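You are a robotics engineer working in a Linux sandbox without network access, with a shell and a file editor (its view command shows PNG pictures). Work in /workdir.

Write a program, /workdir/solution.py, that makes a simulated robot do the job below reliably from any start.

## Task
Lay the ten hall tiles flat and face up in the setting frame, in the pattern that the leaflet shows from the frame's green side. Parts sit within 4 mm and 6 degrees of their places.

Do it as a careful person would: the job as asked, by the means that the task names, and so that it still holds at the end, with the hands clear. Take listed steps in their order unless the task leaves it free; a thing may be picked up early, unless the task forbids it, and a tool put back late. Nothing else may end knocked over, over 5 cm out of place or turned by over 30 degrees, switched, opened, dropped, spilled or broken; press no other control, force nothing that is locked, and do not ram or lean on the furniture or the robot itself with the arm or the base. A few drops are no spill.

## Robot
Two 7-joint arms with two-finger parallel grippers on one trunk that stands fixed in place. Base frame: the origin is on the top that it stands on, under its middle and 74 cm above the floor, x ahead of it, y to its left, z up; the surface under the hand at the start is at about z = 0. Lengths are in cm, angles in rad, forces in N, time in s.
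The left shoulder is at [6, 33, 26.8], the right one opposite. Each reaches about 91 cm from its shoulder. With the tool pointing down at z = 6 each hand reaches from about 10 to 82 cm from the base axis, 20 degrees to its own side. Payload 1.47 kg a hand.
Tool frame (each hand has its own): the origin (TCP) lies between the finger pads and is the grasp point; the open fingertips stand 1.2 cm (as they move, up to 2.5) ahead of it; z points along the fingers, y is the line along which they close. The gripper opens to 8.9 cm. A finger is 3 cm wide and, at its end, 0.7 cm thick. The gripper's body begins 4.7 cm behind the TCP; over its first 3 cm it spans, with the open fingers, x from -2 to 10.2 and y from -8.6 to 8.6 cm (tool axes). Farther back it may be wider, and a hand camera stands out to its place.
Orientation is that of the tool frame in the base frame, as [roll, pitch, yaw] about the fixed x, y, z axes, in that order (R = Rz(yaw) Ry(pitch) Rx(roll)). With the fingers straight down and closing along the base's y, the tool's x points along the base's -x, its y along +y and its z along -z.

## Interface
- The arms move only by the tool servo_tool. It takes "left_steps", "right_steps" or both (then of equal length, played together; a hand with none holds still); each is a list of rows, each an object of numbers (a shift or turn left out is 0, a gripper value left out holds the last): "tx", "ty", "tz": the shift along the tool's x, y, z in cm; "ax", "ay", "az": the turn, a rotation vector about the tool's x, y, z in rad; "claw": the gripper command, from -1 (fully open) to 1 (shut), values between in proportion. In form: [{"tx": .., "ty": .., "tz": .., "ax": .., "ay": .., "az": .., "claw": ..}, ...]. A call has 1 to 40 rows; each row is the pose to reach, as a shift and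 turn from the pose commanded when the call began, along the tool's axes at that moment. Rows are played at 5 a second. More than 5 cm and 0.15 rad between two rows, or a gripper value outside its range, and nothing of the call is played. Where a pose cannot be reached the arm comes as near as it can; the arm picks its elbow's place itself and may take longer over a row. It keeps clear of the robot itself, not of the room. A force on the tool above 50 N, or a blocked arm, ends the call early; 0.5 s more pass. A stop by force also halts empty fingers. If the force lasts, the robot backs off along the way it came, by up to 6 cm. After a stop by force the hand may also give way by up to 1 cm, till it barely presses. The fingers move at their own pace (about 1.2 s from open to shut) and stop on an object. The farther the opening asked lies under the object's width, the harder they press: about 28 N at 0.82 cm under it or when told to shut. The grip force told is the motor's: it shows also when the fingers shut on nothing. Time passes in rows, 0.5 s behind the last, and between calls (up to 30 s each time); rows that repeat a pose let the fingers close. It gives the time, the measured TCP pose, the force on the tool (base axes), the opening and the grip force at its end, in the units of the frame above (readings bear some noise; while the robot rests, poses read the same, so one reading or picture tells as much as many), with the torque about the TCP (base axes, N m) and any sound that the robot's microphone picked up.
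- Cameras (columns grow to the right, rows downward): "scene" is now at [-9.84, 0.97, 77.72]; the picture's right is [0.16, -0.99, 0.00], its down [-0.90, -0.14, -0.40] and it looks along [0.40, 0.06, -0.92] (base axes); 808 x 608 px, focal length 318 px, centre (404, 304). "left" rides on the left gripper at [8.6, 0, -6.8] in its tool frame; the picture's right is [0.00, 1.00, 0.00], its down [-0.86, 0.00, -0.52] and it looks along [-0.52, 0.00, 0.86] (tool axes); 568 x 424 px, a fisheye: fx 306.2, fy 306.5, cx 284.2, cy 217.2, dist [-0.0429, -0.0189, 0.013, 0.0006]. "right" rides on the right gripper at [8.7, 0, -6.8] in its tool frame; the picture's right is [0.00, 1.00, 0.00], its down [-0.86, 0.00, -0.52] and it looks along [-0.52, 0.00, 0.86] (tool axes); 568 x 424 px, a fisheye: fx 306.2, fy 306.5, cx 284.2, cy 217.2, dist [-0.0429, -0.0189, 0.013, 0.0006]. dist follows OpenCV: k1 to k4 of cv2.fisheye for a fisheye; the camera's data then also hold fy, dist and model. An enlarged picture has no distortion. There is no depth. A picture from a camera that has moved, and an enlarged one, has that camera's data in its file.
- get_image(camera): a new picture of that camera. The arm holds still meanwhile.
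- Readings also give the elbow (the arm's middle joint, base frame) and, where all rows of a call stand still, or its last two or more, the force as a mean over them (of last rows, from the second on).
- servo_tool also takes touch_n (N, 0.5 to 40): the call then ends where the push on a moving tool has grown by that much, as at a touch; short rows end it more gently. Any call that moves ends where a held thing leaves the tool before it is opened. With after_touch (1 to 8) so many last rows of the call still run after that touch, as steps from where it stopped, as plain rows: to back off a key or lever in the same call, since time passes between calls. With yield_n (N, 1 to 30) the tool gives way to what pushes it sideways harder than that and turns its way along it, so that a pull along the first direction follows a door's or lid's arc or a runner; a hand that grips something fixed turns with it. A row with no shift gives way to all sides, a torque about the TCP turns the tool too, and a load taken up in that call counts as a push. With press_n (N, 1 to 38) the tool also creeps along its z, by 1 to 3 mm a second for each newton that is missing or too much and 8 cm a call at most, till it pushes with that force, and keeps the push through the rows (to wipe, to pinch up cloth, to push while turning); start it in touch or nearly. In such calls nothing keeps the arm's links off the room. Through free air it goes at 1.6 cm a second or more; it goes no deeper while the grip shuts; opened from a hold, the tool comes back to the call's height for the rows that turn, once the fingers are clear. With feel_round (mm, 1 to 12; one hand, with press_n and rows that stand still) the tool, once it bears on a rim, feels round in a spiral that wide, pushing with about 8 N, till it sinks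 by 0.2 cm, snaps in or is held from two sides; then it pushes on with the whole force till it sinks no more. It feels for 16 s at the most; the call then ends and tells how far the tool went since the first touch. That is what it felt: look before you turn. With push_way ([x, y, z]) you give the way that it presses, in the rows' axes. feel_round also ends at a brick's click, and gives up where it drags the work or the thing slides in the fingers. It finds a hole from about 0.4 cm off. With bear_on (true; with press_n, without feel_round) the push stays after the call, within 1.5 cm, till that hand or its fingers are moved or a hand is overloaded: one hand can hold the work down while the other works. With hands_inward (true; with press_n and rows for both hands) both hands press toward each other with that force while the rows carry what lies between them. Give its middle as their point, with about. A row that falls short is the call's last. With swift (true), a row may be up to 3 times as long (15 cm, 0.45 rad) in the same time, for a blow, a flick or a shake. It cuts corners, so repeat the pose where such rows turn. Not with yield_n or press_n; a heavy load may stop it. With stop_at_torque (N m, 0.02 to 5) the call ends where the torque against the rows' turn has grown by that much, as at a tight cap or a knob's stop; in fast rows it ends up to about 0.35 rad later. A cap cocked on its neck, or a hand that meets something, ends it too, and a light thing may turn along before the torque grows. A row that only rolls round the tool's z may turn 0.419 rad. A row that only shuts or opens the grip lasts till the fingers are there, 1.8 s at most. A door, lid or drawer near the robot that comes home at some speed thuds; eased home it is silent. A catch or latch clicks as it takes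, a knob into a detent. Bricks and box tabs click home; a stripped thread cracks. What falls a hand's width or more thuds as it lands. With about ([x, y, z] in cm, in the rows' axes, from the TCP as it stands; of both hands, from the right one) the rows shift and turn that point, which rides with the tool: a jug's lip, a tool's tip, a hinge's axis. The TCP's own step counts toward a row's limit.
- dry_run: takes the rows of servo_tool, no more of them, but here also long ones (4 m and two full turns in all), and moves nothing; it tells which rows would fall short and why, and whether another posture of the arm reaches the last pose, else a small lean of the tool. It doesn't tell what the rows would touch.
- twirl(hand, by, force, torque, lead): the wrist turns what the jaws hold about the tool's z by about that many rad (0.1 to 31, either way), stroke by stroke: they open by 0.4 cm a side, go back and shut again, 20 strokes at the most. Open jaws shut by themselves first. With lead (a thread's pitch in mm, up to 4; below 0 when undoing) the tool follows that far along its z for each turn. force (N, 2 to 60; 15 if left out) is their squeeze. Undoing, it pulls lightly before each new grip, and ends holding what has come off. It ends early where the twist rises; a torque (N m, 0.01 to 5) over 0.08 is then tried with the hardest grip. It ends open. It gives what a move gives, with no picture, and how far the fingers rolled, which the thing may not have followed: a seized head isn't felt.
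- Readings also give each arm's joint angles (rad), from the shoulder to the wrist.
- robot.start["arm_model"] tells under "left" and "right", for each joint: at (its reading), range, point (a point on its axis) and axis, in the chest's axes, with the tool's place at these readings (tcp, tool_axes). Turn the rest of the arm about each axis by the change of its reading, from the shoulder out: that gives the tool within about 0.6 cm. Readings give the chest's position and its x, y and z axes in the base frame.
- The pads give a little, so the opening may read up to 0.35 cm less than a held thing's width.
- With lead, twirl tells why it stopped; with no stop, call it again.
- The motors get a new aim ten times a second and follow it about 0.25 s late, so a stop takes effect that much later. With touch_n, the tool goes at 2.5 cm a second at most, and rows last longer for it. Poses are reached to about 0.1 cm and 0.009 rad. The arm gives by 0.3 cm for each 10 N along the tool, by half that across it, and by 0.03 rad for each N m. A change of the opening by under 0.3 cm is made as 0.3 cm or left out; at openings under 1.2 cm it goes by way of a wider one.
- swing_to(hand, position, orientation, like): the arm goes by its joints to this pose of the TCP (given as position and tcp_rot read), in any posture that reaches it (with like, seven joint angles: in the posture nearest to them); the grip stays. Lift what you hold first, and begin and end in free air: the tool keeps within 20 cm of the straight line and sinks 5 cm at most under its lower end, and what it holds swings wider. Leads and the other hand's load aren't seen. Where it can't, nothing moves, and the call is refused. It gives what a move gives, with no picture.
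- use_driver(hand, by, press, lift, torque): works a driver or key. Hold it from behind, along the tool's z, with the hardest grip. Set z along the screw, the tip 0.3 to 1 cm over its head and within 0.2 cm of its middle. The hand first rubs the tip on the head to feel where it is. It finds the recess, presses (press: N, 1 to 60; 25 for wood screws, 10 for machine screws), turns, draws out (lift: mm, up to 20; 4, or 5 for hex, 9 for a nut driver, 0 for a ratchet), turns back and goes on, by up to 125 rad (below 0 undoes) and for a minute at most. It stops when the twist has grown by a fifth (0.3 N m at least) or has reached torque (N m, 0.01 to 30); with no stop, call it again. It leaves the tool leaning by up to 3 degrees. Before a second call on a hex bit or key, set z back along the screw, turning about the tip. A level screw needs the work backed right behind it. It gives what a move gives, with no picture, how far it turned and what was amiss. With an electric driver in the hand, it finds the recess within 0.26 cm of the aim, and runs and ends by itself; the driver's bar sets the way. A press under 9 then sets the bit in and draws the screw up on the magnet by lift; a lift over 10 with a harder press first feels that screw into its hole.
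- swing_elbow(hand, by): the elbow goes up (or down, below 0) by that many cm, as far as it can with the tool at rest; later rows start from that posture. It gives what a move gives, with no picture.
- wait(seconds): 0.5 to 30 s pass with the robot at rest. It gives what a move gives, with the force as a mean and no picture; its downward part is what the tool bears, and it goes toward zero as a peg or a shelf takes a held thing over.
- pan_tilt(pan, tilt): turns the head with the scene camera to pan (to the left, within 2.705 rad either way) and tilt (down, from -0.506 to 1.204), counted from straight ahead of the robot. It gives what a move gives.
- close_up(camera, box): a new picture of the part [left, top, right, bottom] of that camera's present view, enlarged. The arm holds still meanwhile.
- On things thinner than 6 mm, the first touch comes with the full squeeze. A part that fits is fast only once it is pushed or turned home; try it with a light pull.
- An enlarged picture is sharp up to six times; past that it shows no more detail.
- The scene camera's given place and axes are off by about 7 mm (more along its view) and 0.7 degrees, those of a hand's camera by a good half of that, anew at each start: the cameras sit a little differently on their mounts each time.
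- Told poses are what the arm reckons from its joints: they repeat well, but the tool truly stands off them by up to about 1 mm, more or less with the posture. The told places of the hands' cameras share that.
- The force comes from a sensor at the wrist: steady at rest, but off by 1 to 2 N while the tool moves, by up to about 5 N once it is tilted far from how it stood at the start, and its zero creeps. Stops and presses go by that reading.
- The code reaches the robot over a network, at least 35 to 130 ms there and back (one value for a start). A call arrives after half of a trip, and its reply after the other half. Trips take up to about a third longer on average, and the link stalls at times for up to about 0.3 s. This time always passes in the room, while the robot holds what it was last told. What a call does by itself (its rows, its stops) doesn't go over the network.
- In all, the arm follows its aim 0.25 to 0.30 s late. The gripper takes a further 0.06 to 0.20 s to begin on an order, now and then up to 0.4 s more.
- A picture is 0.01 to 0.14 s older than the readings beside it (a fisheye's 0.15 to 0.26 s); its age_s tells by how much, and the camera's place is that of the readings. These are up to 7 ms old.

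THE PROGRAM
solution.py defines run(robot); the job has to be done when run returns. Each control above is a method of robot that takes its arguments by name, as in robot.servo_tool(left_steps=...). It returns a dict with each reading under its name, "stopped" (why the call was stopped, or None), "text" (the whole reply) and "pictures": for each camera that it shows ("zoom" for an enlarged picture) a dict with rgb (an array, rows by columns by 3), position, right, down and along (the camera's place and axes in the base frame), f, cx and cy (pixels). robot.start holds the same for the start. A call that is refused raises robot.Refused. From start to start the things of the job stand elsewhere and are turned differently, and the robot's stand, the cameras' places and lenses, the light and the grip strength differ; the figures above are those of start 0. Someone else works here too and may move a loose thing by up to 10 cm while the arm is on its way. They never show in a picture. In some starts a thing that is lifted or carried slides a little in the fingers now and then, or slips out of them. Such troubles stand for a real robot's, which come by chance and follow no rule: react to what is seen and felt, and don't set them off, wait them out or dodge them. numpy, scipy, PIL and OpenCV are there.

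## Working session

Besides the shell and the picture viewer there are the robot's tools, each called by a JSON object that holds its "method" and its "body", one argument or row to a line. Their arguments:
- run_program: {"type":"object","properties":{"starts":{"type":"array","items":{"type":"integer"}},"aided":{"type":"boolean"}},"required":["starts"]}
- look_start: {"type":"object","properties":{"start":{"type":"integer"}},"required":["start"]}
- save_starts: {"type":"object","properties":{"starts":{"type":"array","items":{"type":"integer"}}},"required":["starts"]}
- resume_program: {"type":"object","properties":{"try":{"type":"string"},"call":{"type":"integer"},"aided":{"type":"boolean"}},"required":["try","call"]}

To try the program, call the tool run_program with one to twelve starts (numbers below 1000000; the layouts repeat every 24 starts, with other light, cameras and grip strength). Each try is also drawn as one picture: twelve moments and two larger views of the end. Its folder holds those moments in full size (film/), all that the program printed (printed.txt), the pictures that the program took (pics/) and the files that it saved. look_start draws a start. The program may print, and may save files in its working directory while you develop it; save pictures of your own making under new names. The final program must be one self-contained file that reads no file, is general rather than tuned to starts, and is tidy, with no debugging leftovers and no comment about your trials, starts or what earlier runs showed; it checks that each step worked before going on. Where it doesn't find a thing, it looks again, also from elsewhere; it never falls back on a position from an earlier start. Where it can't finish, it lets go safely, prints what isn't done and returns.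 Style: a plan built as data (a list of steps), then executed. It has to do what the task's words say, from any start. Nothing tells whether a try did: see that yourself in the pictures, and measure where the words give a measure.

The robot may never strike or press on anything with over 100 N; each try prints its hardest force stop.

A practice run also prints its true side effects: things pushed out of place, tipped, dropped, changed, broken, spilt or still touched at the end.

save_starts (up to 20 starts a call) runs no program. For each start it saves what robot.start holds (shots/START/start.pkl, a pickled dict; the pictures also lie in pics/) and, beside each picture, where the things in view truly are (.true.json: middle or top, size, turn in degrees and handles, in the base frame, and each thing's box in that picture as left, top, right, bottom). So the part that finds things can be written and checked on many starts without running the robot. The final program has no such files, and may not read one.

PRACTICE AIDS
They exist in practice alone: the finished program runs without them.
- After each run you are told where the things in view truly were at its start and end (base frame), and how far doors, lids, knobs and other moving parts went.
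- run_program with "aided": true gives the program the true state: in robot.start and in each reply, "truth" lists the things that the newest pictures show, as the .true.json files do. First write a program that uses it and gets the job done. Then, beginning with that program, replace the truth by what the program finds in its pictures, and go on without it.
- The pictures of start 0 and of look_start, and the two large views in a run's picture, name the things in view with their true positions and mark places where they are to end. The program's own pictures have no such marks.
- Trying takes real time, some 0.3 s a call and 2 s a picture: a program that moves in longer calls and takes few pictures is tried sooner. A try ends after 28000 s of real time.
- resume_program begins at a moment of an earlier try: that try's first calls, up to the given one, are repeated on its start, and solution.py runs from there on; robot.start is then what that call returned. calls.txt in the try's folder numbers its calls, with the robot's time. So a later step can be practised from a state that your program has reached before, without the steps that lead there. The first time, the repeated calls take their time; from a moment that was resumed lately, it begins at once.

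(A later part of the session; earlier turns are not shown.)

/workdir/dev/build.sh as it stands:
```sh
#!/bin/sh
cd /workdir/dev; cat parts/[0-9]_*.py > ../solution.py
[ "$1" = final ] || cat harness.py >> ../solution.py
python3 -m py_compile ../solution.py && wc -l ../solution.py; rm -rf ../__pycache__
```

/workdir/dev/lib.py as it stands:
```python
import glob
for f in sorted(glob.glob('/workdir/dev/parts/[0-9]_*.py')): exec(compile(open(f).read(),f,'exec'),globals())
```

```bash
cd /workdir; sed -n 1,400p dev/parts/4_job.py
```

```text
# ---------------------------------------------------------------------------- holding tiles
GRIP_DEPTH = 0.65  # how far the fingertips reach down a tile's sides
CARRY_Z = 6.6      # height of a carried tile's face
LIFT = CARRY_Z - THICK
PITCHES = (0.0, 0.3, 0.55)
LAY_OVER = 0.8     # let go at this slope, a tile that stood on its edge tips onto its back
Hold = namedtuple("Hold", "arm turn pitch along depth edge_up", defaults=[0.0, 0.0, GRIP_DEPTH, 0])
Step = namedtuple("Step", "action arguments", defaults=[()])


def width_in(kind, hold):
    return THICK if hold.edge_up else WIDTH[kind]


def grasp(kind, hold):
    """The tool's pose in the axes of the tile that it holds. Pitched, it dips one corner of the fingertips."""
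    corner = np.interp(hold.pitch, PITCHES, (1.5, 0.75, 0.25))
    return (top_of(kind, hold.edge_up) @ shift(turn=(0, 0, hold.turn))
            @ shift(hold.along - corner, 0, -hold.depth - 0.3 * hold.pitch) @ DOWN
            @ shift(turn=(0, hold.pitch, 0)) @ shift(1.5, 0, -tip_ahead(width_in(kind, hold))))


def turns_of(tile):
    return np.arange(0, 4, 2 if OUTLINE[tile.kind] is MITRED or tile.edge_up else 1) * np.pi / 2


def same_hold(kind, one, other):
    return one.arm is other.arm and one.pitch == other.pitch and (one.turn == other.turn or OUTLINE[kind] is SQUARE)


def release_pose(tile, spot):
    """The pose in which a tile is let go on the table, so that it comes to lie face up."""
    pose = pose_at(spot) @ shift(turn=(tile.edge_up * LAY_OVER, 0, 0))
    return lifted(pose, -corners_of(Tile(tile.kind, pose))[:, 2].min())


def fingertips(tool, opening, thick=0.7):
    """The corners of the two fingertips' ends."""
    return [carry(tool, raised(box(1.5, thick / 2, 0, side * (opening + thick) / 2), tip_ahead(opening)))
            for side in (1, -1)]


def lowest_tip(tool):
    """The middle of the lowest part of the shut fingertips."""
    tips = np.vstack(fingertips(tool, 0.0))
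    return np.r_[tips[tips[:, 2] < tips[:, 2].min() + 0.1, :2].mean(0), tips[:, 2].min()]


def pressing_poses():
    """Tool poses that put the shut fingertips, or an edge of them, on the origin; and the cost of each."""
    poses = [(pose_at((0, 0, yaw)) @ DOWN @ shift(z=-tip_ahead(0)), 3 * abs(np.sin(yaw))) for yaw in EIGHT_WAYS]
    for lean, way, (x, y) in itertools.product((0.3, 0.6, 0.8), np.arange(16) * np.pi / 8, ((1, 0), (0, 1), (0, -1))):
        upright = pose_at((0, 0, way)) @ DOWN @ shift(turn=(-lean * y, lean * x, 0))
        poses.append((upright @ shift(1.5 * x, 0.7 * y, -tip_ahead(0)), 20 * lean))
    return map(np.array, zip(*poses))


def path_through(*corners, step=0.3):
    """Offsets, a step apart, that lead from where the tool is through these corners."""
    corners = np.array([(0, 0), *corners], float)
    return np.vstack([np.linspace(a, b, int(np.linalg.norm(b - a) / step) + 2)[1:] for a, b in zip(corners, corners[1:])])


def name_of(slot):
    return f"{slot[1]} slot of the {slot[0]} bay"


EIGHT_WAYS = np.arange(8) * np.pi / 4
PRESSES, PRESS_COSTS = pressing_poses()
FRAME_SOLIDS = np.array([raised(box(*BOARD), BED_Z), raised(box(0.2, BAY), RAIL_Z)]
                        + [raised(box(RAILS[0], 0.9, 0, side * (RAILS[1] - 0.9)), RAIL_Z) for side in (1, -1)]
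                        + [raised(box(0.9, RAILS[1], side * (RAILS[0] - 0.9)), RAIL_Z) for side in (1, -1)])


# ---------------------------------------------------------------------------- what is known
class Work:
    """Where the things are thought to be, and what follows from that."""

    def __init__(self):
        self.room = Room()
        self.pattern = None
        self.laid = {}     # slot: the tile's spot in the frame's axes
        self.tiles = []    # tiles that lie flat on the table
        self.strays = []   # tiles that lie tilted, on edge, or on the frame but in no slot
        self.missing = []  # (kind, point): tiles that were lost near a point
        self.frame_lost = self.in_doubt = False
        self.views = []
        self.bases = []

    def on_frame(self, spot, z=LAID_Z):
        return pose_at(self.room.frame) @ pose_at(spot, z)

    def in_frame(self, pose):
        return spot_of(np.linalg.inv(pose_at(self.room.frame)) @ pose)

    def laid_tiles(self, but=None):
        return [Tile(self.pattern[slot], self.on_frame(spot)) for slot, spot in self.laid.items() if slot != but]

    def off_slot(self, tile, slot):
        """A tile's shift (frame axes) and turn from its place in a slot."""
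        off = self.in_frame(tile.pose) - SLOTS[slot]
        repeats = 4 if OUTLINE[tile.kind] is SQUARE else 1
        return off[:2], wrap(repeats * off[2]) / repeats

    def slot_under(self, tile):
        """The empty slot of its kind that a tile lies nearly in, or None."""
        for slot in SLOTS:
            off, turn = self.off_slot(tile, slot)
            if (slot not in self.laid and self.pattern[slot] == tile.kind and not tile.edge_up
                    and np.linalg.norm(off) < 1.5 and abs(turn) < 0.3):
                return slot
        return None

    def obstacles(self, tile, above=0.0):
        """The outlines of the things, other than this tile, that stand higher than `above`."""
        solids = [corners_of(other) for other in self.tiles + self.strays + self.laid_tiles() if other is not tile]
        solids += [spread(self.room.frame, solid)[0] for solid in FRAME_SOLIDS] + [leaflet_corners(self.room.leaflet)]
        return [shadow(solid) for solid in solids if solid[:, 2].max() > above]

    def open_table(self, points, margin=0.0):
        """Whether ground points lie on the table and clear of all that stands on it, tiles apart."""
        room = self.room
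        free = within(room.table, points, -4 - margin)
        for spot, half in ((room.frame, BOARD), (room.leaflet, (SHEET_WIDTH / 2, SHEET_FOOT))):
            local = carry(np.linalg.inv(pose_at(spot)), raised(points, 0))[..., :2]
            free &= np.linalg.norm(np.maximum(np.abs(local) - half, 0), axis=-1) > margin
        rounds = [(base, BASE_RADIUS) for base in self.bases] + [((0, 0), POST_RADIUS), (room.tub, TUB_RADIUS + 4)]
        for middle, radius in rounds:
            if middle is not None:
                free &= np.linalg.norm(points - middle, axis=-1) > radius + margin
        return free

    def free_spots(self, tile, near):
        """Bare places on the table with room for a tile and the fingers, the nearest first."""
        spots = lattice(np.arange(0.0, 75, 3), np.arange(-90.0, 91, 3))
        spots = spots[self.open_table(spots, 6.5)]
        for outline in self.obstacles(tile):
            spots = spots[gap(box(0.1, 0.1), outline, spots) > 6.5]
        ring = spots[:, None] + 5 * heading(EIGHT_WAYS)
        spots = spots[wood_at(self.views, raised(ring, 0)).mean(1) > 0.6]
        return spots[np.argsort(np.linalg.norm(spots - near, axis=1))]

    def forget(self, tile):
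        self.tiles, self.strays = ([old for old in group if old is not tile] for group in (self.tiles, self.strays))

    def lose(self, tile):
        self.forget(tile)
        self.missing.append((tile.kind, tile.pose[:2, 3]))

    def note(self, view, fresh=True, near=None):
        """Brings the list of tiles up to date from a view, or from the part of it that is near a point."""
        def wanted(points):
            return self.open_table(points) & (near is None or np.linalg.norm(points - near, axis=-1) < 17)

        view.hide(leaflet_corners(self.room.leaflet))
        if fresh:
            self.tiles = [tile for tile in self.tiles if not is_gone(view, tile)]
        found = [tile for tile in find_tiles(view, wanted) if self.open_table(tile.pose[:2, 3])]
        for tile in found:
            twins = [old for old in self.tiles if old not in found and old.kind == tile.kind
                     and (overlap(old, tile) or distance(old, tile) < 3)]
            if all(tile.score - tile.blur + 0.1 * fresh > old.score - old.blur for old in twins):
                self.tiles = [old for old in self.tiles if old not in twins] + [tile]
        return found

    def sight(self, view, tile):
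        """The tile as a view from close by shows it now."""
        for seen in self.note(view, near=tile.pose[:2, 3]):
            if seen.kind == tile.kind and distance(seen, tile) < 2.5:
                self.tiles = [old for old in self.tiles if old is not tile and old is not seen
                              and not (old.kind == seen.kind and overlap(old, seen))] + [seen]
                return seen
        self.forget(tile)
        if not is_gone(view, tile) and tile.score > 0.65:
            self.lose(tile)
        raise Setback(f"the {tile.kind} tile is not where it was")

    def follow_frame(self, *views):
        """Measures the frame anew; tells how far it is from where it was."""
        before = self.room.frame
        fits = [fit_frame(view, before) for view in views]
        if all(spot is None for spot in fits):
            for view in views:
                view.hide(leaflet_corners(self.room.leaflet))
            rough, score = max(map(find_frame, views), key=lambda pair: pair[1])
            fits = [fit_frame(view, rough) for view in views] if score > 0.35 else []
        changes = [np.r_[spot[:2] - before[:2], wrap(spot[2] - before[2])] for spot in fits if spot is not None]
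        if not changes:
            self.frame_lost = True
            raise Setback("the frame is not where it was")
        change = np.median(changes, 0)
        self.room.frame = before + change
        moved = np.linalg.norm(change[:2]) + 10 * abs(change[2])
        self.in_doubt |= bool(self.laid) and moved > 1.5
        return moved

    def packing_way(self, slot):
        """The direction (frame axes) that leads away from the slots of the bay that are still to be filled."""
        later = [SLOTS[other][:2] - (BAYS[slot[0]], 0) for other in SLOTS
                 if other[0] == slot[0] and other != slot and other not in self.laid]
        away = -np.sum(later + [np.zeros(2)], 0)
        return away / max(np.linalg.norm(away), 1e-6)

    def seating(self, slot):
        """Offsets from a slot: clear of the laid tiles, clear of the rails too, and where most room is left."""
        outline = spread(SLOTS[slot], OUTLINE[self.pattern[slot]])[0]
        offsets = lattice(*[np.arange(-0.9, 0.91, 0.02)] * 2)
        to_rails = (BAY - np.abs(outline - (BAYS[slot[0]], 0) + offsets[:, None])).min((1, 2))
        to_tiles = np.min([gap(outline, spread(spot, OUTLINE[self.pattern[other]])[0], offsets)
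                           for other, spot in self.laid.items()] + [np.ones(len(offsets))], 0)
        length, play = np.linalg.norm(offsets, axis=1), np.minimum(to_rails, to_tiles + 0.1)
        inside = np.argmax(np.minimum(play, 0.35) - 0.05 * length)
        entry = np.argmax(np.minimum(to_tiles, 0.5) - 0.05 * np.linalg.norm(offsets - offsets[inside], axis=1))
        rail_gap = 0.2 if (slot[0], "middle") in self.laid else 0.03
        packed = np.minimum(to_tiles - 0.03, 0) + np.minimum(to_rails - rail_gap, 0) + np.minimum(0.22 - length, 0)
        way = self.packing_way(slot)
        rest = np.argmax(10 * packed + offsets @ way - 0.3 * length) if way.any() else inside
        return offsets[entry], offsets[inside], offsets[rest]


def is_gone(view, tile):
    face = carry(tile.pose, raised(rim(0.6 * OUTLINE[tile.kind], 0.5, 0.1)[0], 0))
    return view.pixel_size(tile.pose[:3, 3]) < 0.3 and view.match("wood", face).mean() > 0.7


# ---------------------------------------------------------------------------- choosing the steps
class Planner:
    """Turns what is known into the next few steps."""

    def __init__(self, work, arms):
        self.work, self.arms = work, arms
        self.refused = []         # (arm, pose) that did not work out
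        self.settled = Counter()  # slot: how often its tile has been rubbed in
        self.random = np.random.default_rng(0)

    def allowed(self, arm, pose):
        return not any(other is arm and np.linalg.norm((pose - bad)[:3, 3]) < 1.5
                       and np.abs((pose - bad)[:3, :3]).max() < 0.15 for other, bad in self.refused)

    @staticmethod
    def effort(arm, tools):
        """For each tool pose, a cost that grows near the limits of room, reach and wrist."""
        room, own = np.min([arm.margins(poses) for poses in (tools, lifted(tools, LIFT))], 0)
        roll = np.abs([arm.posture_of(tool)[3] for tool in tools])
        cost = 8 * np.maximum(0, 5 - room) + 8 * np.maximum(0, 3 - own) + 2 * roll + 40 * np.maximum(0, roll - 2.5)
        return np.where((room > 1) & (own > 0), cost, np.inf)

    @staticmethod
    def swap_cost(arm):
        return 20 * (not arm.other.is_parked) + 15 * (not arm.calibrated)

    def holds(self, tile, pitch, along=0.0, depth=GRIP_DEPTH):
        """The holds on a tile that an arm can reach, each with its cost."""
        found = []
        for arm in self.arms:
            holds = [Hold(arm, turn, pitch, along, depth, tile.edge_up) for turn in turns_of(tile)]
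            tools = np.array([tile.pose @ grasp(tile.kind, hold) for hold in holds])
            found += [(hold, cost) for hold, tool, cost in zip(holds, tools, self.effort(arm, tools))
                      if cost < np.inf and self.allowed(arm, tool)]
        return found

    def finger_play(self, tile, hold):
        """How far each finger can stand off the tile as it comes down beside it; 0 where there is no room."""
        tool = tile.pose @ grasp(tile.kind, hold)
        for play in (1.2, 0.8, 0.5, 0.3):
            tips = fingertips(tool, width_in(tile.kind, hold) + 2 * play)
            if all(tip[:, 2].min() > 0.1 and gap(shadow(tip), outline)[0] > 0.3 * play + 0.1
                   for tip in tips for outline in self.work.obstacles(tile, tip[:, 2].min() - 0.05)):
                return play
        return 0.0

    def pickings(self, tiles, *manner):
        """The ways to pick up these tiles, as (cost, tile, hold), the cheapest first."""
        found = []
        for tile in tiles:
            for hold, cost in self.holds(tile, *manner):
                if play := self.finger_play(tile, hold):
                    cost += self.swap_cost(hold.arm) + 0.3 * np.linalg.norm(tile.pose[:2, 3] - self.work.room.frame[:2])
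                    found.append((cost + 30 * (1.2 - play) + 150 * max(0, 0.75 - tile.score), tile, hold))
        return sorted(found, key=lambda option: option[0])

    def put_spot(self, tile, arm, held, near, seats=()):
        """Where a held tile can be put down, so that it can then be taken in one of the holds `seats`; or None."""
        spots = np.array([(*spot, yaw) for spot in self.work.free_spots(tile, near)[:150] for yaw in EIGHT_WAYS])
        for part in np.array_split(spots, len(spots) // 120 + 1) if len(spots) else ():
            tools = np.array([release_pose(tile, spot) for spot in part]) @ np.linalg.inv(held)
            flat = np.array([pose_at(spot, THICK) for spot in part])
            after = [self.effort(seat.arm, flat @ grasp(tile.kind, seat)) for seat in seats] or [0]
            costs = self.effort(arm, tools) + np.min(after, 0) + 0.3 * np.linalg.norm(part[:, :2] - part[0, :2], axis=1)
            for best in np.argsort(costs):
                if costs[best] < 18 and self.allowed(arm, tools[best]):
                    return part[best]
        return None

    def press_way(self, options):
        """The best of some (cost, tile, path) for drawing a tile along by its face, as (arm, tile, press, path)."""
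        ways = []
        for (cost, tile, path), arm in itertools.product(options, self.arms):
            top = tile.pose @ top_of(tile.kind, tile.edge_up)
            presses = pose_at(spot_of(top), top[2, 3]) @ PRESSES
            costs = np.maximum(self.effort(arm, presses), self.effort(arm, shift(*path[-1]) @ presses))
            costs += cost + PRESS_COSTS + self.swap_cost(arm) / 3
            ways += [(costs[i], (arm, tile, presses[i], path)) for i in np.flatnonzero(costs < np.inf)]
        return next((way for _, way in sorted(ways, key=lambda way: way[0]) if self.allowed(way[0], way[2])), None)

    def drags(self, tile):
        """Free ways over the table to where the tile can be picked up, as (cost, tile, path)."""
        outline, obstacles = footprint(tile), self.work.obstacles(tile)
        for length, angle in itertools.product((4, 7, 10, 14, 19), np.arange(16) * np.pi / 8):
            path = path_through(length * heading(angle), step=0.5)
            corners = self.work.open_table(outline + path[:, None], 0.6)
            if (any(gap(outline, other, path).min() < min(0.8, gap(outline, other)[0] - 0.01)
                    or gap(outline, other, path[-1:])[0] < 1.5 for other in obstacles)
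                    or np.any(corners < corners[0]) or not self.work.open_table(tile.pose[:2, 3] + path[-1], 3)):
                continue
            if any(cost < 12 for _, cost in self.holds(Tile(tile.kind, shift(*path[-1]) @ tile.pose), 0.0)):
                yield length + 100 * (1 - tile.score), tile, path

    def shoves(self, tile):
        """Short ways that may free a stray tile's sides for the fingers, as (cost, tile, path)."""
        moves = np.vstack([length * heading(np.arange(16) * np.pi / 8) for length in (1.5, 3.0)])
        outline, heights = footprint(tile), corners_of(tile)[:, 2]
        room = [gap(outline, other, moves) for other in self.work.obstacles(tile, heights.max() - 1.2)]
        bumps = [gap(outline, other, moves) - min(0, gap(outline, other)[0])
                 for other in self.work.obstacles(tile, heights.min() + 0.4)]
        merit = np.minimum(np.min(room, 0), 1.5) + 2 * np.minimum(np.min(bumps, 0), 0)
        merit += self.random.normal(0, 0.3, len(moves))
        return [(-10 * merit[i], tile, path_through(moves[i])) for i in np.argsort(-merit)[:3]]

    def settling(self, tile, slot):
        """The way to rub a tile that lies nearly in its slot down into it: there, round and against its neighbours."""
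        there = -self.work.off_slot(tile, slot)[0]
        rounds = [there + radius * heading(angle) for radius in (0.3, 0.55) for angle in EIGHT_WAYS]
        path = path_through(there, *rounds, there, there + 0.7 * self.work.packing_way(slot))
        return self.press_way([(0, tile, spread(self.work.room.frame * (0, 0, 1), path)[0])])

    def stray_steps(self, tile):
        slot = self.work.slot_under(tile)
        if slot is not None and self.settled[slot] < 2 and (way := self.settling(tile, slot)):
            self.settled[slot] += 1
            return [Step("settle", (slot, *way)), Step("check_laid", (slot, way[0]))]
        for pitch, depth, along in itertools.product(PITCHES[:2], (GRIP_DEPTH, 0.4), (0, 1.2, -1.2, 2.4, -2.4)):
            for _, _, hold in self.pickings([tile], pitch, along, depth):
                held = np.linalg.inv(grasp(tile.kind, hold))
                if (spot := self.put_spot(tile, hold.arm, held, tile.pose[:2, 3])) is not None:
                    return [Step("take_stray", (tile, hold)), Step("put_down", (hold.arm, spot))]
        if way := self.press_way(self.shoves(tile)):
            return [Step("shove", way)]
        raise Stuck(f"a fallen {tile.kind} tile is out of reach")

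    def mending_steps(self):
        """What has to be put right before the laying can go on."""
        work = self.work
        if work.frame_lost:
            return [Step("survey")]
        for arm in self.arms:
            if arm.load is not None:
                return [Step("put_aside", (arm,))]
        if work.missing:
            return [Step("find_lost", work.missing[-1])]
        if work.strays:
            return self.stray_steps(max(work.strays, key=lambda tile: tile.pose[2, 3]))
        return [Step("inspect")] if work.in_doubt else []

    def laying_steps(self, slot):
        """What brings a tile into the slot, or else nearer to where it can be taken for it."""
        kind = self.work.pattern[slot]
        tiles = [tile for tile in self.work.tiles if tile.kind == kind]
        if not tiles:
            return [Step("hunt", (kind,))]
        seated = Tile(kind, self.work.on_frame(SLOTS[slot]))
        seats = next(filter(None, (self.holds(seated, pitch) for pitch in PITCHES)), [])
        direct = [(cost + seat_cost, tile, hold, seat) for pitch in {seat.pitch for seat, _ in seats}
                  for cost, tile, hold in self.pickings(tiles, pitch)
                  for seat, seat_cost in seats if same_hold(kind, hold, seat)]
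        if direct:
            _, tile, hold, seat = min(direct, key=lambda option: option[0])
            return [Step("try_reach", (slot, seat)), Step("take", (tile, hold)), Step("set_in", (slot, seat)),
                    Step("check_laid", (slot, seat.arm))]
        for pitch in PITCHES if seats else ():
            for _, tile, hold in self.pickings(tiles, pitch):
                between = (tile.pose[:2, 3] + seated.pose[:2, 3]) / 2
                held = np.linalg.inv(grasp(kind, hold))
                if (spot := self.put_spot(tile, hold.arm, held, between, [seat for seat, _ in seats])) is not None:
                    return [Step("take", (tile, hold)), Step("put_down", (hold.arm, spot))]
            if pitch == 0 and (way := self.press_way([drag for tile in tiles
                                                      for drag in itertools.islice(self.drags(tile), 10)])):
                return [Step("drag", way)]
        if self.refused:
            self.refused = []
            return [Step("survey")]
        raise Stuck(f"no {kind} tile can be brought to the {name_of(slot)}")


# ---------------------------------------------------------------------------- the steps
class Job:
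    def __init__(self, robot):
        self.robot, self.readings, self.work = robot, dict(robot.start), Work()
        self.room = self.work.room
        self.arms = [Arm(robot, self.readings, name, self.room) for name in ("left", "right")]
```

```bash
cd /workdir; sed -n 401,900p dev/parts/4_job.py
```

```text
        self.arms[0].other, self.arms[1].other = self.arms[::-1]
        self.work.bases = [arm.base for arm in self.arms]
        self.planner = Planner(self.work, self.arms)
        self.scene_mount, self.scene_tint = np.zeros(6), None

    def perform(self, step):
        return getattr(self, step.action)(*step.arguments)

    def lay(self, slot):
        """Takes the next steps towards filling this slot and those before it; tells whether none are left."""
        order = list(SLOTS)
        due = [other for other in order[:order.index(slot) + 1] if other not in self.work.laid]
        steps = self.planner.mending_steps() or due and self.planner.laying_steps(due[0])
        for step in steps:
            self.perform(step)
        return not steps

    # ------------------------------------------------------------------------ moving
    def travel(self, arm, pose, then=(), opening=None):
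        rows = arm.route(pose, then)
        if rows is None:
            self.planner.refused += [(arm, pose) for pose in (pose, *then)]
            raise Setback(f"the {arm.name} arm has no way there")
        if not arm.follow(rows, opening):
            raise Setback(f"the {arm.name} arm was stopped on its way")

    def park(self, arm):
        if not arm.is_parked:
            self.travel(arm, arm.poses_of(arm.parked)[0])

    def park_both(self):
        for arm in self.arms:
            self.park(arm)

    def call_up(self, arm):
        """Gets the other arm out of this one's way, and this one's camera ready."""
        self.park(arm.other)
        if not arm.calibrated:
            self.calibrate(arm)

    def leave_start(self):
        """Both hands go up and back, out of the way of everything, and the head turns to the table."""
        for arm in self.arms:
            start = arm.posture
            raised_up = np.array([start[0], 32, 45, start[3], 0, 0])
            if not arm.follow(arm.sweep([start, raised_up, arm.parked])):
                self.park(arm)
        self.readings.update(self.robot.pan_tilt(pan=0.0, tilt=1.1))

    def get_clear(self):
        """After a setback: notes a tile that slipped, and lifts the fingers off the work."""
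        for arm in self.arms:
            if arm.load is not None and arm.opening < arm.load.width - 0.4:
                self.work.missing.append((arm.load.kind, arm.tool[:2, 3]))
                arm.load = None
            elif arm.load is None and arm.aim[2, 3] < 7:
                arm.grip(min(arm.opening + 0.6, FULL_OPENING))
            height = 8.5 if arm.load is not None else 11.0
            if arm.aim[2, 3] < height - 0.5:
                arm.follow(arm.line(lifted(arm.aim, height - arm.aim[2, 3])))

    def give_up(self):
        """Sets down what is held, and takes the hands away as far as they will go."""
        for arm in self.arms:
            if arm.load is not None:
                arm.feel(lifted(arm.aim, -corners_of(Tile(arm.load.kind, arm.aim @ arm.load.held))[:, 2].min()))
                self.let_go(arm)
        self.get_clear()
        for arm in self.arms:
            if (rows := arm.route(arm.poses_of(arm.parked)[0])) is not None:
                arm.follow(rows)

    # ------------------------------------------------------------------------ looking
    def scene(self, points=None):
        """The head camera's view, or a close-up of these points."""
        view = View(self.robot.get_image(camera="scene")["pictures"]["scene"], self.scene_tint, self.scene_mount)
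        self.scene_tint = view.tint
        if points is None:
            return view
        pixels = np.clip(view.pixels(points), 0, np.array(view.seen.shape[::-1]) - 1)
        part = [int(value) for value in (*pixels.min(0), *pixels.max(0))]
        return View(self.robot.close_up(camera="scene", box=part)["pictures"]["zoom"], view.tint, self.scene_mount)

    def survey(self):
        """From the parked arms and the head: finds the leaflet, the table, the tub, the frame and the tiles."""
        room, work = self.room, self.work
        for arm in self.arms:
            if arm.load is not None:
                self.put_aside(arm)
        self.park_both()
        work.views = views = [self.scene(), *(arm.look() for arm in self.arms)]
        leaflet = next((spot for spot in map(find_leaflet, views) if spot is not None), None)
        if leaflet is None:
            raise Setback("the leaflet is not in sight")
        for view in views:
            view.hide(leaflet_corners(leaflet))
        room.leaflet, room.table = leaflet, find_table(views, leaflet)
        room.tub = next((spot for spot in (find_tub(view, room.table) for view in views) if spot is not None), None)
        frame, score = max(map(find_frame, views), key=lambda pair: pair[1])
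        if score < 0.55:
            raise Setback("the frame is not in sight")
        room.frame, work.frame_lost, work.tiles = frame, False, []
        for view in views:
            work.note(view, fresh=False)

    def read_leaflet(self):
        around = spread(self.room.leaflet, on_sheet(box(9, 6.5, *PANEL_MIDDLE)))[0]
        self.work.pattern = read_pattern(self.scene(around), self.room.leaflet)
        if self.work.pattern is None:
            self.survey()
            raise Setback("the leaflet's pattern is unclear")

    def look_from(self, arm, point, roll, height, opening):
        """A view of a ground point from as nearly above it as the hand can get at this roll; or None."""
        out = point - arm.base
        wanted = out - 2.5 * heading(np.arctan2(out[1], out[0]) + roll)
        spots = wanted + lattice(*[np.arange(-12.0, 13, 3)] * 2)
        spots = spots[np.argsort(np.linalg.norm(spots - wanted, axis=1))]
        poses = arm.poses_of([(np.arctan2(y, x), np.hypot(x, y), height, roll, 0, 0) for x, y in spots])
        room, own = arm.margins(poses)
        for pose in poses[(room > 4) & (own > 1.5)][:3]:
            if (rows := arm.route(pose)) is not None and arm.follow(rows, opening):
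                return arm.look()
        return None

    def nearest_arm(self, point):
        return min(self.arms, key=lambda arm: max(0, abs(np.linalg.norm(point - arm.base) - 42) - 15)
                   + 0.01 * np.linalg.norm(point - arm.base) + Planner.swap_cost(arm) / 8)

    def look_round(self, point):
        """Views of a ground point from three sides."""
        arm = self.nearest_arm(point)
        self.call_up(arm)
        rolls = np.copysign(2.0, arm.posture[3]) * np.array([1, 0, -1])
        views = [view for roll in rolls if (view := self.look_from(arm, point, roll, 13, FULL_OPENING)) is not None]
        if len(views) < 2:
            raise Setback(f"the {arm.name} hand cannot get a look at the place")
        for view in views:
            view.hide(leaflet_corners(self.room.leaflet))
        return views

    def calibrate(self, arm):
        """Finds how the hand's camera sits, from views of the frame with the hand turned all round."""
        self.park(arm.other)
        shots = ((-5, 0, 15), (5, -2.3, 11), (-5, -0.8, 11), (5, 0.8, 13), (-5, 2.3, 11))
        views = [self.look_from(arm, self.work.on_frame((x, 0, 0))[:2, 3], roll, z, 3.0) for x, roll, z in shots]
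        views = [view for view in views if view is not None]
        if len(views) >= 3:
            mount, frame, share = fit_mount(views, self.room.frame, (2, 2, 0.1))
            if share > 0.55:
                arm.mount, arm.calibrated, self.room.frame = mount, True, frame
                return
        self.survey()
        raise Setback(f"the {arm.name} hand's views of the frame disagree")

    def align_cameras(self):
        """Calibrates the hand nearest to the frame, then the head camera by the frame as that hand saw it."""
        self.calibrate(self.nearest_arm(self.room.frame[:2]))
        self.park_both()
        mount, _, share = fit_mount([self.scene()], self.room.frame, (0.05, 0.05, 0.003))
        if share > 0.5 and np.all(np.abs(mount) < 4 * MOUNT_LEEWAY):
            self.scene_mount = mount
        self.survey()

    def hunt(self, kind):
        """Looks for a tile: again from the parked arms, then round each arm's base, then on the frame."""
        work = self.work
        self.survey()
        for arm, bearing in itertools.product(self.arms, (0.4, -1.1, 1.2, -0.4)):
            if not any(tile.kind == kind for tile in work.tiles):
                self.park(arm.other)
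                view = self.look_from(arm, arm.base + 28 * heading(bearing * arm.side), 0, 28, FULL_OPENING)
                if view is not None:
                    work.note(view)
        for middle in BAYS.values():
            if not any(tile.kind == kind for tile in work.tiles + work.strays):
                self.find_near(kind, work.on_frame((middle, 0, 0))[:2, 3])
        if not any(tile.kind == kind for tile in work.tiles + work.strays):
            raise Stuck(f"no {kind} tile is to be found")

    def find_near(self, kind, point):
        """Looks for a tile that may lie in any way near a point, and notes how it lies."""
        work = self.work
        for _ in range(2):
            views = self.look_round(point)
            if np.linalg.norm(point - self.room.frame[:2]) < 12:
                work.follow_frame(*views)
            tile = find_stray(views, kind, work.laid_tiles() + work.tiles + work.strays, point)
            if tile is None:
                return
            point, before = tile.pose[:2, 3], point
            if np.linalg.norm(point - before) < 4.5:
                break
        if abs(tile.pose[2, 3] - THICK) < 0.35 and tile.pose[2, 2] > 0.98:
            work.tiles.append(Tile(kind, pose_at(spot_of(tile.pose), THICK), tile.score, 0.2))
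        else:
            work.strays.append(tile)
            work.in_doubt |= bool(work.laid) and not work.open_table(point)

    def find_lost(self, kind, point):
        self.work.missing.pop()
        self.find_near(kind, point)

    def inspect(self):
        """Looks the laid tiles over; one that is not in its place no longer counts as laid."""
        work, amiss = self.work, {}
        for bay, middle in BAYS.items():
            slots = [slot for slot in work.laid if slot[0] == bay]
            if slots:
                views = self.look_round(work.on_frame((middle, 0, 0))[:2, 3])
                work.follow_frame(*views)
            for slot in slots:
                tile = refit_laid(views, Tile(work.pattern[slot], work.on_frame(work.laid[slot])), work.laid_tiles(slot))
                off, turn = work.off_slot(tile, slot)
                print(slot, "insp", round(tile.score, 2), off.round(2), round(turn, 3), (work.laid[slot] - SLOTS[slot])[:2].round(2))  # DEV
                if tile.score < 0.3 or np.linalg.norm(off) > 0.5 or abs(turn) > 0.1:
                    amiss[slot] = tile
        for slot, tile in amiss.items():
            print(f"The tile of the {name_of(slot)} is not in its place.")
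            del work.laid[slot]
            work.lose(tile)
        work.in_doubt = bool(amiss)

    # ------------------------------------------------------------------------ handling tiles
    def try_reach(self, slot, seat):
        self.call_up(seat.arm)
        tool = self.work.on_frame(SLOTS[slot]) @ grasp(self.work.pattern[slot], seat)
        if seat.arm.route(lifted(tool, CARRY_Z - LAID_Z), [tool]) is None:
            self.planner.refused.append((seat.arm, tool))
            raise Setback(f"the {seat.arm.name} arm does not reach the {name_of(slot)} that way")

    def close_on(self, tile, hold, play):
        """Brings the fingers down beside a tile and shuts them on it."""
        arm, width = hold.arm, width_in(tile.kind, hold)
        tool = tile.pose @ grasp(tile.kind, hold)
        arm.move(tool @ shift(z=-1.8), width + 2 * play)
        if not arm.feel(tool, step=0.25) and arm.tool[2, 3] > tool[2, 3] + hold.depth - 0.3:
            self.work.lose(tile)
            raise Setback(f"the fingers met something beside the {tile.kind} tile")
        arm.grip(width - 1.0)
        if abs(arm.opening - width) > 0.3:
            self.work.lose(tile)
            raise Setback(f"the grip on the {tile.kind} tile failed")
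        self.work.forget(tile)
        return Load(tile, np.linalg.inv(arm.tool) @ shift(*(arm.tool - tool)[:2, 3]) @ tile.pose, width)

    def lift(self, arm, load):
        arm.load = load
        bottom = corners_of(Tile(load.kind, arm.aim @ load.held))[:, 2].min()
        arm.move(lifted(arm.aim, LIFT - bottom))
        self.check_load(arm)

    def take(self, tile, hold):
        arm, kind = hold.arm, tile.kind
        self.call_up(arm)
        tool = tile.pose @ grasp(kind, hold)
        self.travel(arm, lifted(tool, LIFT), [tool], WIDTH[kind] + 2.4)
        seen = self.work.sight(arm.look(), tile)
        turned = wrap(spot_of(seen.pose)[2] - spot_of(tile.pose)[2])
        if OUTLINE[kind] is SQUARE:
            quarters = round(turned / (np.pi / 2)) * np.pi / 2
            seen.pose, turned = seen.pose @ shift(turn=(0, 0, -quarters)), turned - quarters
        play = self.planner.finger_play(seen, hold)
        if abs(turned) > 0.3 or not play or not arm.suits([seen.pose @ grasp(kind, hold)])[0]:
            raise Setback(f"the {kind} tile lies otherwise than it seemed")
        load = self.close_on(seen, hold, play)
        if not load.learn(arm.look(), arm.tool):
            self.work.lose(seen)
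            raise Setback(f"the {kind} tile does not sit in the fingers as it should")
        self.lift(arm, load)

    def take_stray(self, tile, hold):
        arm, play = hold.arm, self.planner.finger_play(tile, hold)
        self.call_up(arm)
        tool = tile.pose @ grasp(tile.kind, hold)
        self.travel(arm, tool @ shift(z=-LIFT), [tool], width_in(tile.kind, hold) + 2 * play)
        self.lift(arm, self.close_on(tile, hold, play))

    @staticmethod
    def check_load(arm):
        if arm.opening < arm.load.width - 0.4:
            raise Setback(f"the {arm.load.kind} tile slipped out of the fingers")

    @staticmethod
    def let_go(arm):
        arm.grip(arm.load.width + 0.7)
        arm.load = None

    def put_down(self, arm, spot):
        """Sets the held tile down on the table."""
        load = arm.load
        tool = release_pose(load, spot) @ np.linalg.inv(load.held)
        self.travel(arm, lifted(tool, LIFT), [tool])
        arm.move(lifted(tool, 2.6))
        arm.feel(lifted(tool, -0.2), step=0.25)
        self.check_load(arm)
        if arm.tool[2, 3] > tool[2, 3] + 1.1:
            self.planner.refused.append((arm, tool))
            raise Setback(f"something lies where the {load.kind} tile was to be put")
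        self.let_go(arm)
        self.work.tiles.append(Tile(load.kind, pose_at(spot, THICK), 0.8, 0.3))
        arm.move(arm.aim @ shift(z=-2.5), step=0.7)
        arm.move(lifted(arm.aim, 3.0))

    def put_aside(self, arm):
        load = arm.load
        spot = self.planner.put_spot(load, arm, load.held, load.origin)
        if spot is None:
            raise Stuck(f"there is no place to put the {load.kind} tile down")
        self.put_down(arm, spot)

    def press_along(self, arm, tile, press, path):
        """From above a tile: puts the shut fingertips on it and draws it along; tells how far they went."""
        arm.move(lifted(press, 1.8), 0.0)
        arm.grip(0.0)
        if arm.feel(lifted(press, -0.6), step=0.2) or arm.tool[2, 3] > press[2, 3] + 1.2:
            self.work.lose(tile)
            raise Setback(f"the fingertips did not find the {tile.kind} tile's face")
        self.work.forget(tile)
        start = arm.tool[:2, 3]
        arm.rub(path)
        went = arm.tool[:2, 3] - start
        arm.follow(arm.line(lifted(arm.aim, 4.0)))
        return went

    def hover_over(self, arm, press, path, opening):
        self.call_up(arm)
        self.travel(arm, lifted(press, 4.5), [press, shift(*path[-1]) @ press], opening)

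    def drag(self, arm, tile, press, path):
        self.hover_over(arm, press, path, 4.0)
        view = arm.look()
        if view.sample(view.seen, corners_of(tile)).mean() > 0.7 or is_gone(view, tile):
            seen = self.work.sight(view, tile)
            press, tile = shift(*(seen.pose - tile.pose)[:2, 3]) @ press, seen
        went = self.press_along(arm, tile, press, path)
        self.work.tiles.append(Tile(tile.kind, shift(*went) @ tile.pose, tile.score, 0.3))

    def shove(self, arm, tile, press, path):
        self.hover_over(arm, press, path, 0.0)
        self.work.lose(Tile(tile.kind, shift(*self.press_along(arm, tile, press, path)) @ tile.pose))

    def settle(self, slot, arm, tile, press, path):
        self.hover_over(arm, press, path, 0.0)
        self.press_along(arm, tile, press, path)
        self.work.laid[slot] = SLOTS[slot] + (*0.15 * self.work.packing_way(slot), 0)

    def seat_tool(self, arm, slot, turn, offset, bottom):
        """The tool's pose over a slot: the tile's underside at `bottom`, or as near as the fingertips allow."""
        pose = self.work.on_frame(SLOTS[slot] + (*offset, turn), bottom + THICK)
        tool = pose @ np.linalg.inv(arm.load.held)
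        tips = fingertips(tool, arm.load.width, 1.3)
        beside = any(gap(shadow(tip), footprint(tile))[0] < 0.1 for tip in tips for tile in self.work.laid_tiles())
        return lifted(tool, max(0.0, (LAID_Z if beside else RAIL_Z) + 0.13 - np.vstack(tips)[:, 2].min()))

    def enter(self, arm, slot, turn, offset):
        """Lowers the held tile between the laid ones, to just over the rails; tells whether it got there."""
        for _ in range(3):
            hover = self.seat_tool(arm, slot, turn, offset, LIFT)
            if np.abs(hover - arm.aim)[:2].max() > 0.3:
                self.travel(arm, hover, [lifted(hover, BED_Z - LIFT)])
            view = arm.look()
            self.check_load(arm)
            arm.load.track(view, arm.tool)
            view.hide(corners_of(Tile(arm.load.kind, arm.tool @ arm.load.held)))
            if self.work.follow_frame(view) < 0.7:
                break
        else:
            raise Setback("the frame does not keep still")
        arm.move(self.seat_tool(arm, slot, turn, offset, LAID_Z + 1.0))
        tool = self.seat_tool(arm, slot, turn, offset, RAIL_Z + 0.25)
        if arm.feel(tool, 3.0, 0.15) or arm.tool[2, 3] < tool[2, 3] + 0.3:
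            return True
        self.check_load(arm)
        arm.move(lifted(arm.aim, hover[2, 3] - arm.aim[2, 3]))
        return False

    def set_in(self, slot, seat):
        """Lowers the held tile in with room all round, eases it against its neighbours and lets go."""
        arm, work = seat.arm, self.work
        turn = round(wrap(spot_of(np.linalg.inv(grasp(arm.load.kind, seat) @ arm.load.held))[2]) / (np.pi / 2)) * np.pi / 2
        entry, inside, rest = work.seating(slot)
        if not any(self.enter(arm, slot, turn, entry + aside * heading(SLOTS[slot][2])) for aside in (0, 0, 0.3, -0.3)):
            work.in_doubt = True
            raise Setback(f"the tile does not go into the {name_of(slot)}")
        for offset, bottom in ((inside, RAIL_Z + 0.25), (inside, BED_Z + 0.08), (rest, BED_Z + 0.08)):
            goal = self.seat_tool(arm, slot, turn, offset, bottom)
            if np.abs(goal - arm.aim).max() > 0.1:
                arm.feel(goal, 3.0, 0.12)
                self.check_load(arm)
        for _ in range(3):
            error = (goal - arm.tool)[:3, 3] * (1, 1, 0)
            if np.abs(error).max() < 0.06 or not arm.feel(shift(*np.clip(0.7 * error, -0.1, 0.1)) @ arm.aim, 3.0):
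                break
        self.check_load(arm)
        work.laid[slot] = work.in_frame(arm.tool @ arm.load.held) - (0, 0, turn)
        self.planner.settled[slot] = 0
        self.let_go(arm)
        arm.follow(arm.line(lifted(arm.aim, 2.0)))

    def check_laid(self, slot, arm):
        """Pats the tile with the shut fingertips: it lies flat if they meet it at the right height."""
        work = self.work
        tile = Tile(work.pattern[slot], work.on_frame(work.laid[slot]))
        touch = shift(*tile.pose[:3, 3] - lowest_tip(arm.aim)) @ arm.aim
        arm.follow([lifted(touch, 2.0)] * 2, 0.0)
        arm.grip(0.0)
        touched = not arm.feel(lifted(touch, -0.4), step=0.15)
        height = lowest_tip(arm.tool)[2] + 0.03 * arm.force[2]
        print(slot, "pat", touched, round(height - LAID_Z, 2))  # DEV
        if not touched or abs(height - LAID_Z) > 0.3:
            del work.laid[slot]
            work.lose(tile)
            raise Setback(f"the tile does not lie flat in the {name_of(slot)}")
        arm.move(lifted(touch, 2.6))


# ---------------------------------------------------------------------------- the plan
TRIES = 30
PLAN = [Step("leave_start"), Step("survey"), Step("read_leaflet"), Step("align_cameras"),
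        *(Step("lay", (slot,)) for slot in SLOTS),
        Step("inspect"), Step("lay", (list(SLOTS)[-1],)), Step("park_both")]


def carry_out(job, step):
    """Repeats a step of the plan until it is done."""
    for _ in range(TRIES):
        try:
            if job.perform(step) is not False:
                return
        except (Setback, job.robot.Refused) as setback:
            print("Trying again:", setback)
            job.get_clear()
    raise Stuck(f"the step '{step.action}' keeps failing")


def run(robot):
    job = Job(robot)
    try:
        for step in PLAN:
            carry_out(job, step)
        print("All ten tiles are laid.")
    except Stuck as reason:
        print(f"Stopped: {reason}.")
        job.give_up()
        print("Not laid:", ", ".join(name_of(slot) for slot in SLOTS if slot not in job.work.laid) or "none")
```

```bash
cd /workdir/dev; ./build.sh; cat errs.py show.py util.py pics.py
```

```text
1881 ../solution.py
import sys,glob,collections,re
from show import load
run=sys.argv[1]
for d in sorted(glob.glob(f'/workdir/runs/{int(run):03d}_start*'),key=lambda d:int(d.split('start')[1])):
    s=d.split('start')[1]
    if len(sys.argv)>2 and s not in sys.argv[2:]: continue
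    try: L=load(f'{run}/{s}')
    except Exception as e: print(s,'no log'); continue
    c=collections.OrderedDict()
    for l in L:
        if l['t']=='err': c.setdefault(l['ctx'][-1].split()[0]+': '+re.sub('(left|right|black|cream|red|blue) ','',l['text'])[4:48],[]).append(l['n'])
    print(s,'|',' | '.join(f'{k} {v[:4]}{"x%d"%len(v) if len(v)>4 else ""}' for k,v in c.items()))
import pickle,sys,glob,numpy as np
def load(tag):
    a,b=tag.split('/'); return pickle.load(open(f'/workdir/runs/{int(a):03d}_start{b}/log.pkl','rb'))
if __name__=='__main__':
    L=load(sys.argv[1]); lo,hi=(map(int,sys.argv[2].split('-')) if len(sys.argv)>2 else (0,1e9)); moves=len(sys.argv)>3
    for l in L:
        if not lo<=l['n']<=hi: continue
        if l['t']=='step' and (moves or not l['ctx'][-1].startswith(('park','try_reach','check_laid','get_clear'))): print(l['n'],l['ctx'][-1])
        if l['t'] in('err','dry') or l['t']=='say' and not l['text'].startswith('Trying') and (moves or ' pat ' not in l['text'] and ' insp ' not in l['text']): print(l['n'],'  ',l['t'],l['text'][:170].replace('\n',' '))
        if l['t']=='move' and (moves or l['r']['stopped'] and not l['ctx'][-1].startswith('check_laid')):
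            r=l['r'];a=l['arm']; print(l['n'],'   mv',a[0],l['rows'],r[a+'_position'],'F',r[a+'_contact_force'],'w',r[a+'_width'],(r['stopped'] or '').split('):')[-1][:32])
        if l['t']=='pic' and moves: print(l['n'],'   pic',l['cam'])
from lib import *
from show import load
def pic_of(l):
    p=dict(l['pic']); p['rgb']=cv2.imdecode(p['rgb'],1); return p
def view_of(l,hide=True):
    v=View(pic_of(l),l['tint'],l['mount'])
    if hide and l['tool'] is not None: v.hide_gripper(l['tool'],l['opening'])
    return v
def at(L,n): return [l for l in L if l['t']=='pic' and l['n']==n][0]
def canvas(v,k=2): return cv2.resize(np.clip(v.rgb*(0.6+0.4*v.seen[...,None]),0,255).astype(np.uint8)[...,::-1],None,fx=k,fy=k,interpolation=cv2.INTER_CUBIC)
def dots(im,px,c,k=2,r=1):
    for p in px:
        if np.all(np.abs(p)<3000): cv2.circle(im,tuple(int(round(x)) for x in (p+0.5)*k-0.5),r,c,-1)
# usage: pics.py 12/1:286 12/0:427 ...  -> /tmp/a.png with held tile (green) and laid tiles (yellow) drawn
from util import *
import sys
ims=[]; cache={}
for a in sys.argv[1:]:
    tag,n=a.split(':'); L=cache.setdefault(tag,load(tag)); l=at(L,int(n)); v=view_of(l); v.seen[:]=1; k=1.6; im=canvas(v,k)
    pat=L[-1]['pattern']
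    if l['load']:
        h,share=fit_held_tile(view_of(l),l['load'],l['tool'],l['held'])
        print(a,'held',h[:3,3].round(2),'was',l['held'][:3,3].round(2),'rot',Rotation.from_matrix(h[:3,:3]@l['held'][:3,:3].T).as_rotvec().round(3),'share %.2f'%share)
        dots(im,v.pixels(carry(l['tool']@h,raised(rim(OUTLINE[l['load']],0.3,0)[0],0))),(0,255,0),k)
    for slot,spot in l['laid'].items():
        dots(im,v.pixels(carry(pose_at(l['frame'])@pose_at(spot,LAID_Z),raised(rim(OUTLINE[pat[slot]],0.4,0)[0],0))),(0,255,255),k)
    cv2.putText(im,a,(10,30),0,1,(255,255,255),2); ims.append(cv2.resize(im,(908,678)))
while len(ims)%2 and len(ims)>1: ims.append(ims[0]*0)
cv2.imwrite('/tmp/a.png',np.vstack([np.hstack(ims[i:i+2]) for i in range(0,len(ims),2)]))
```

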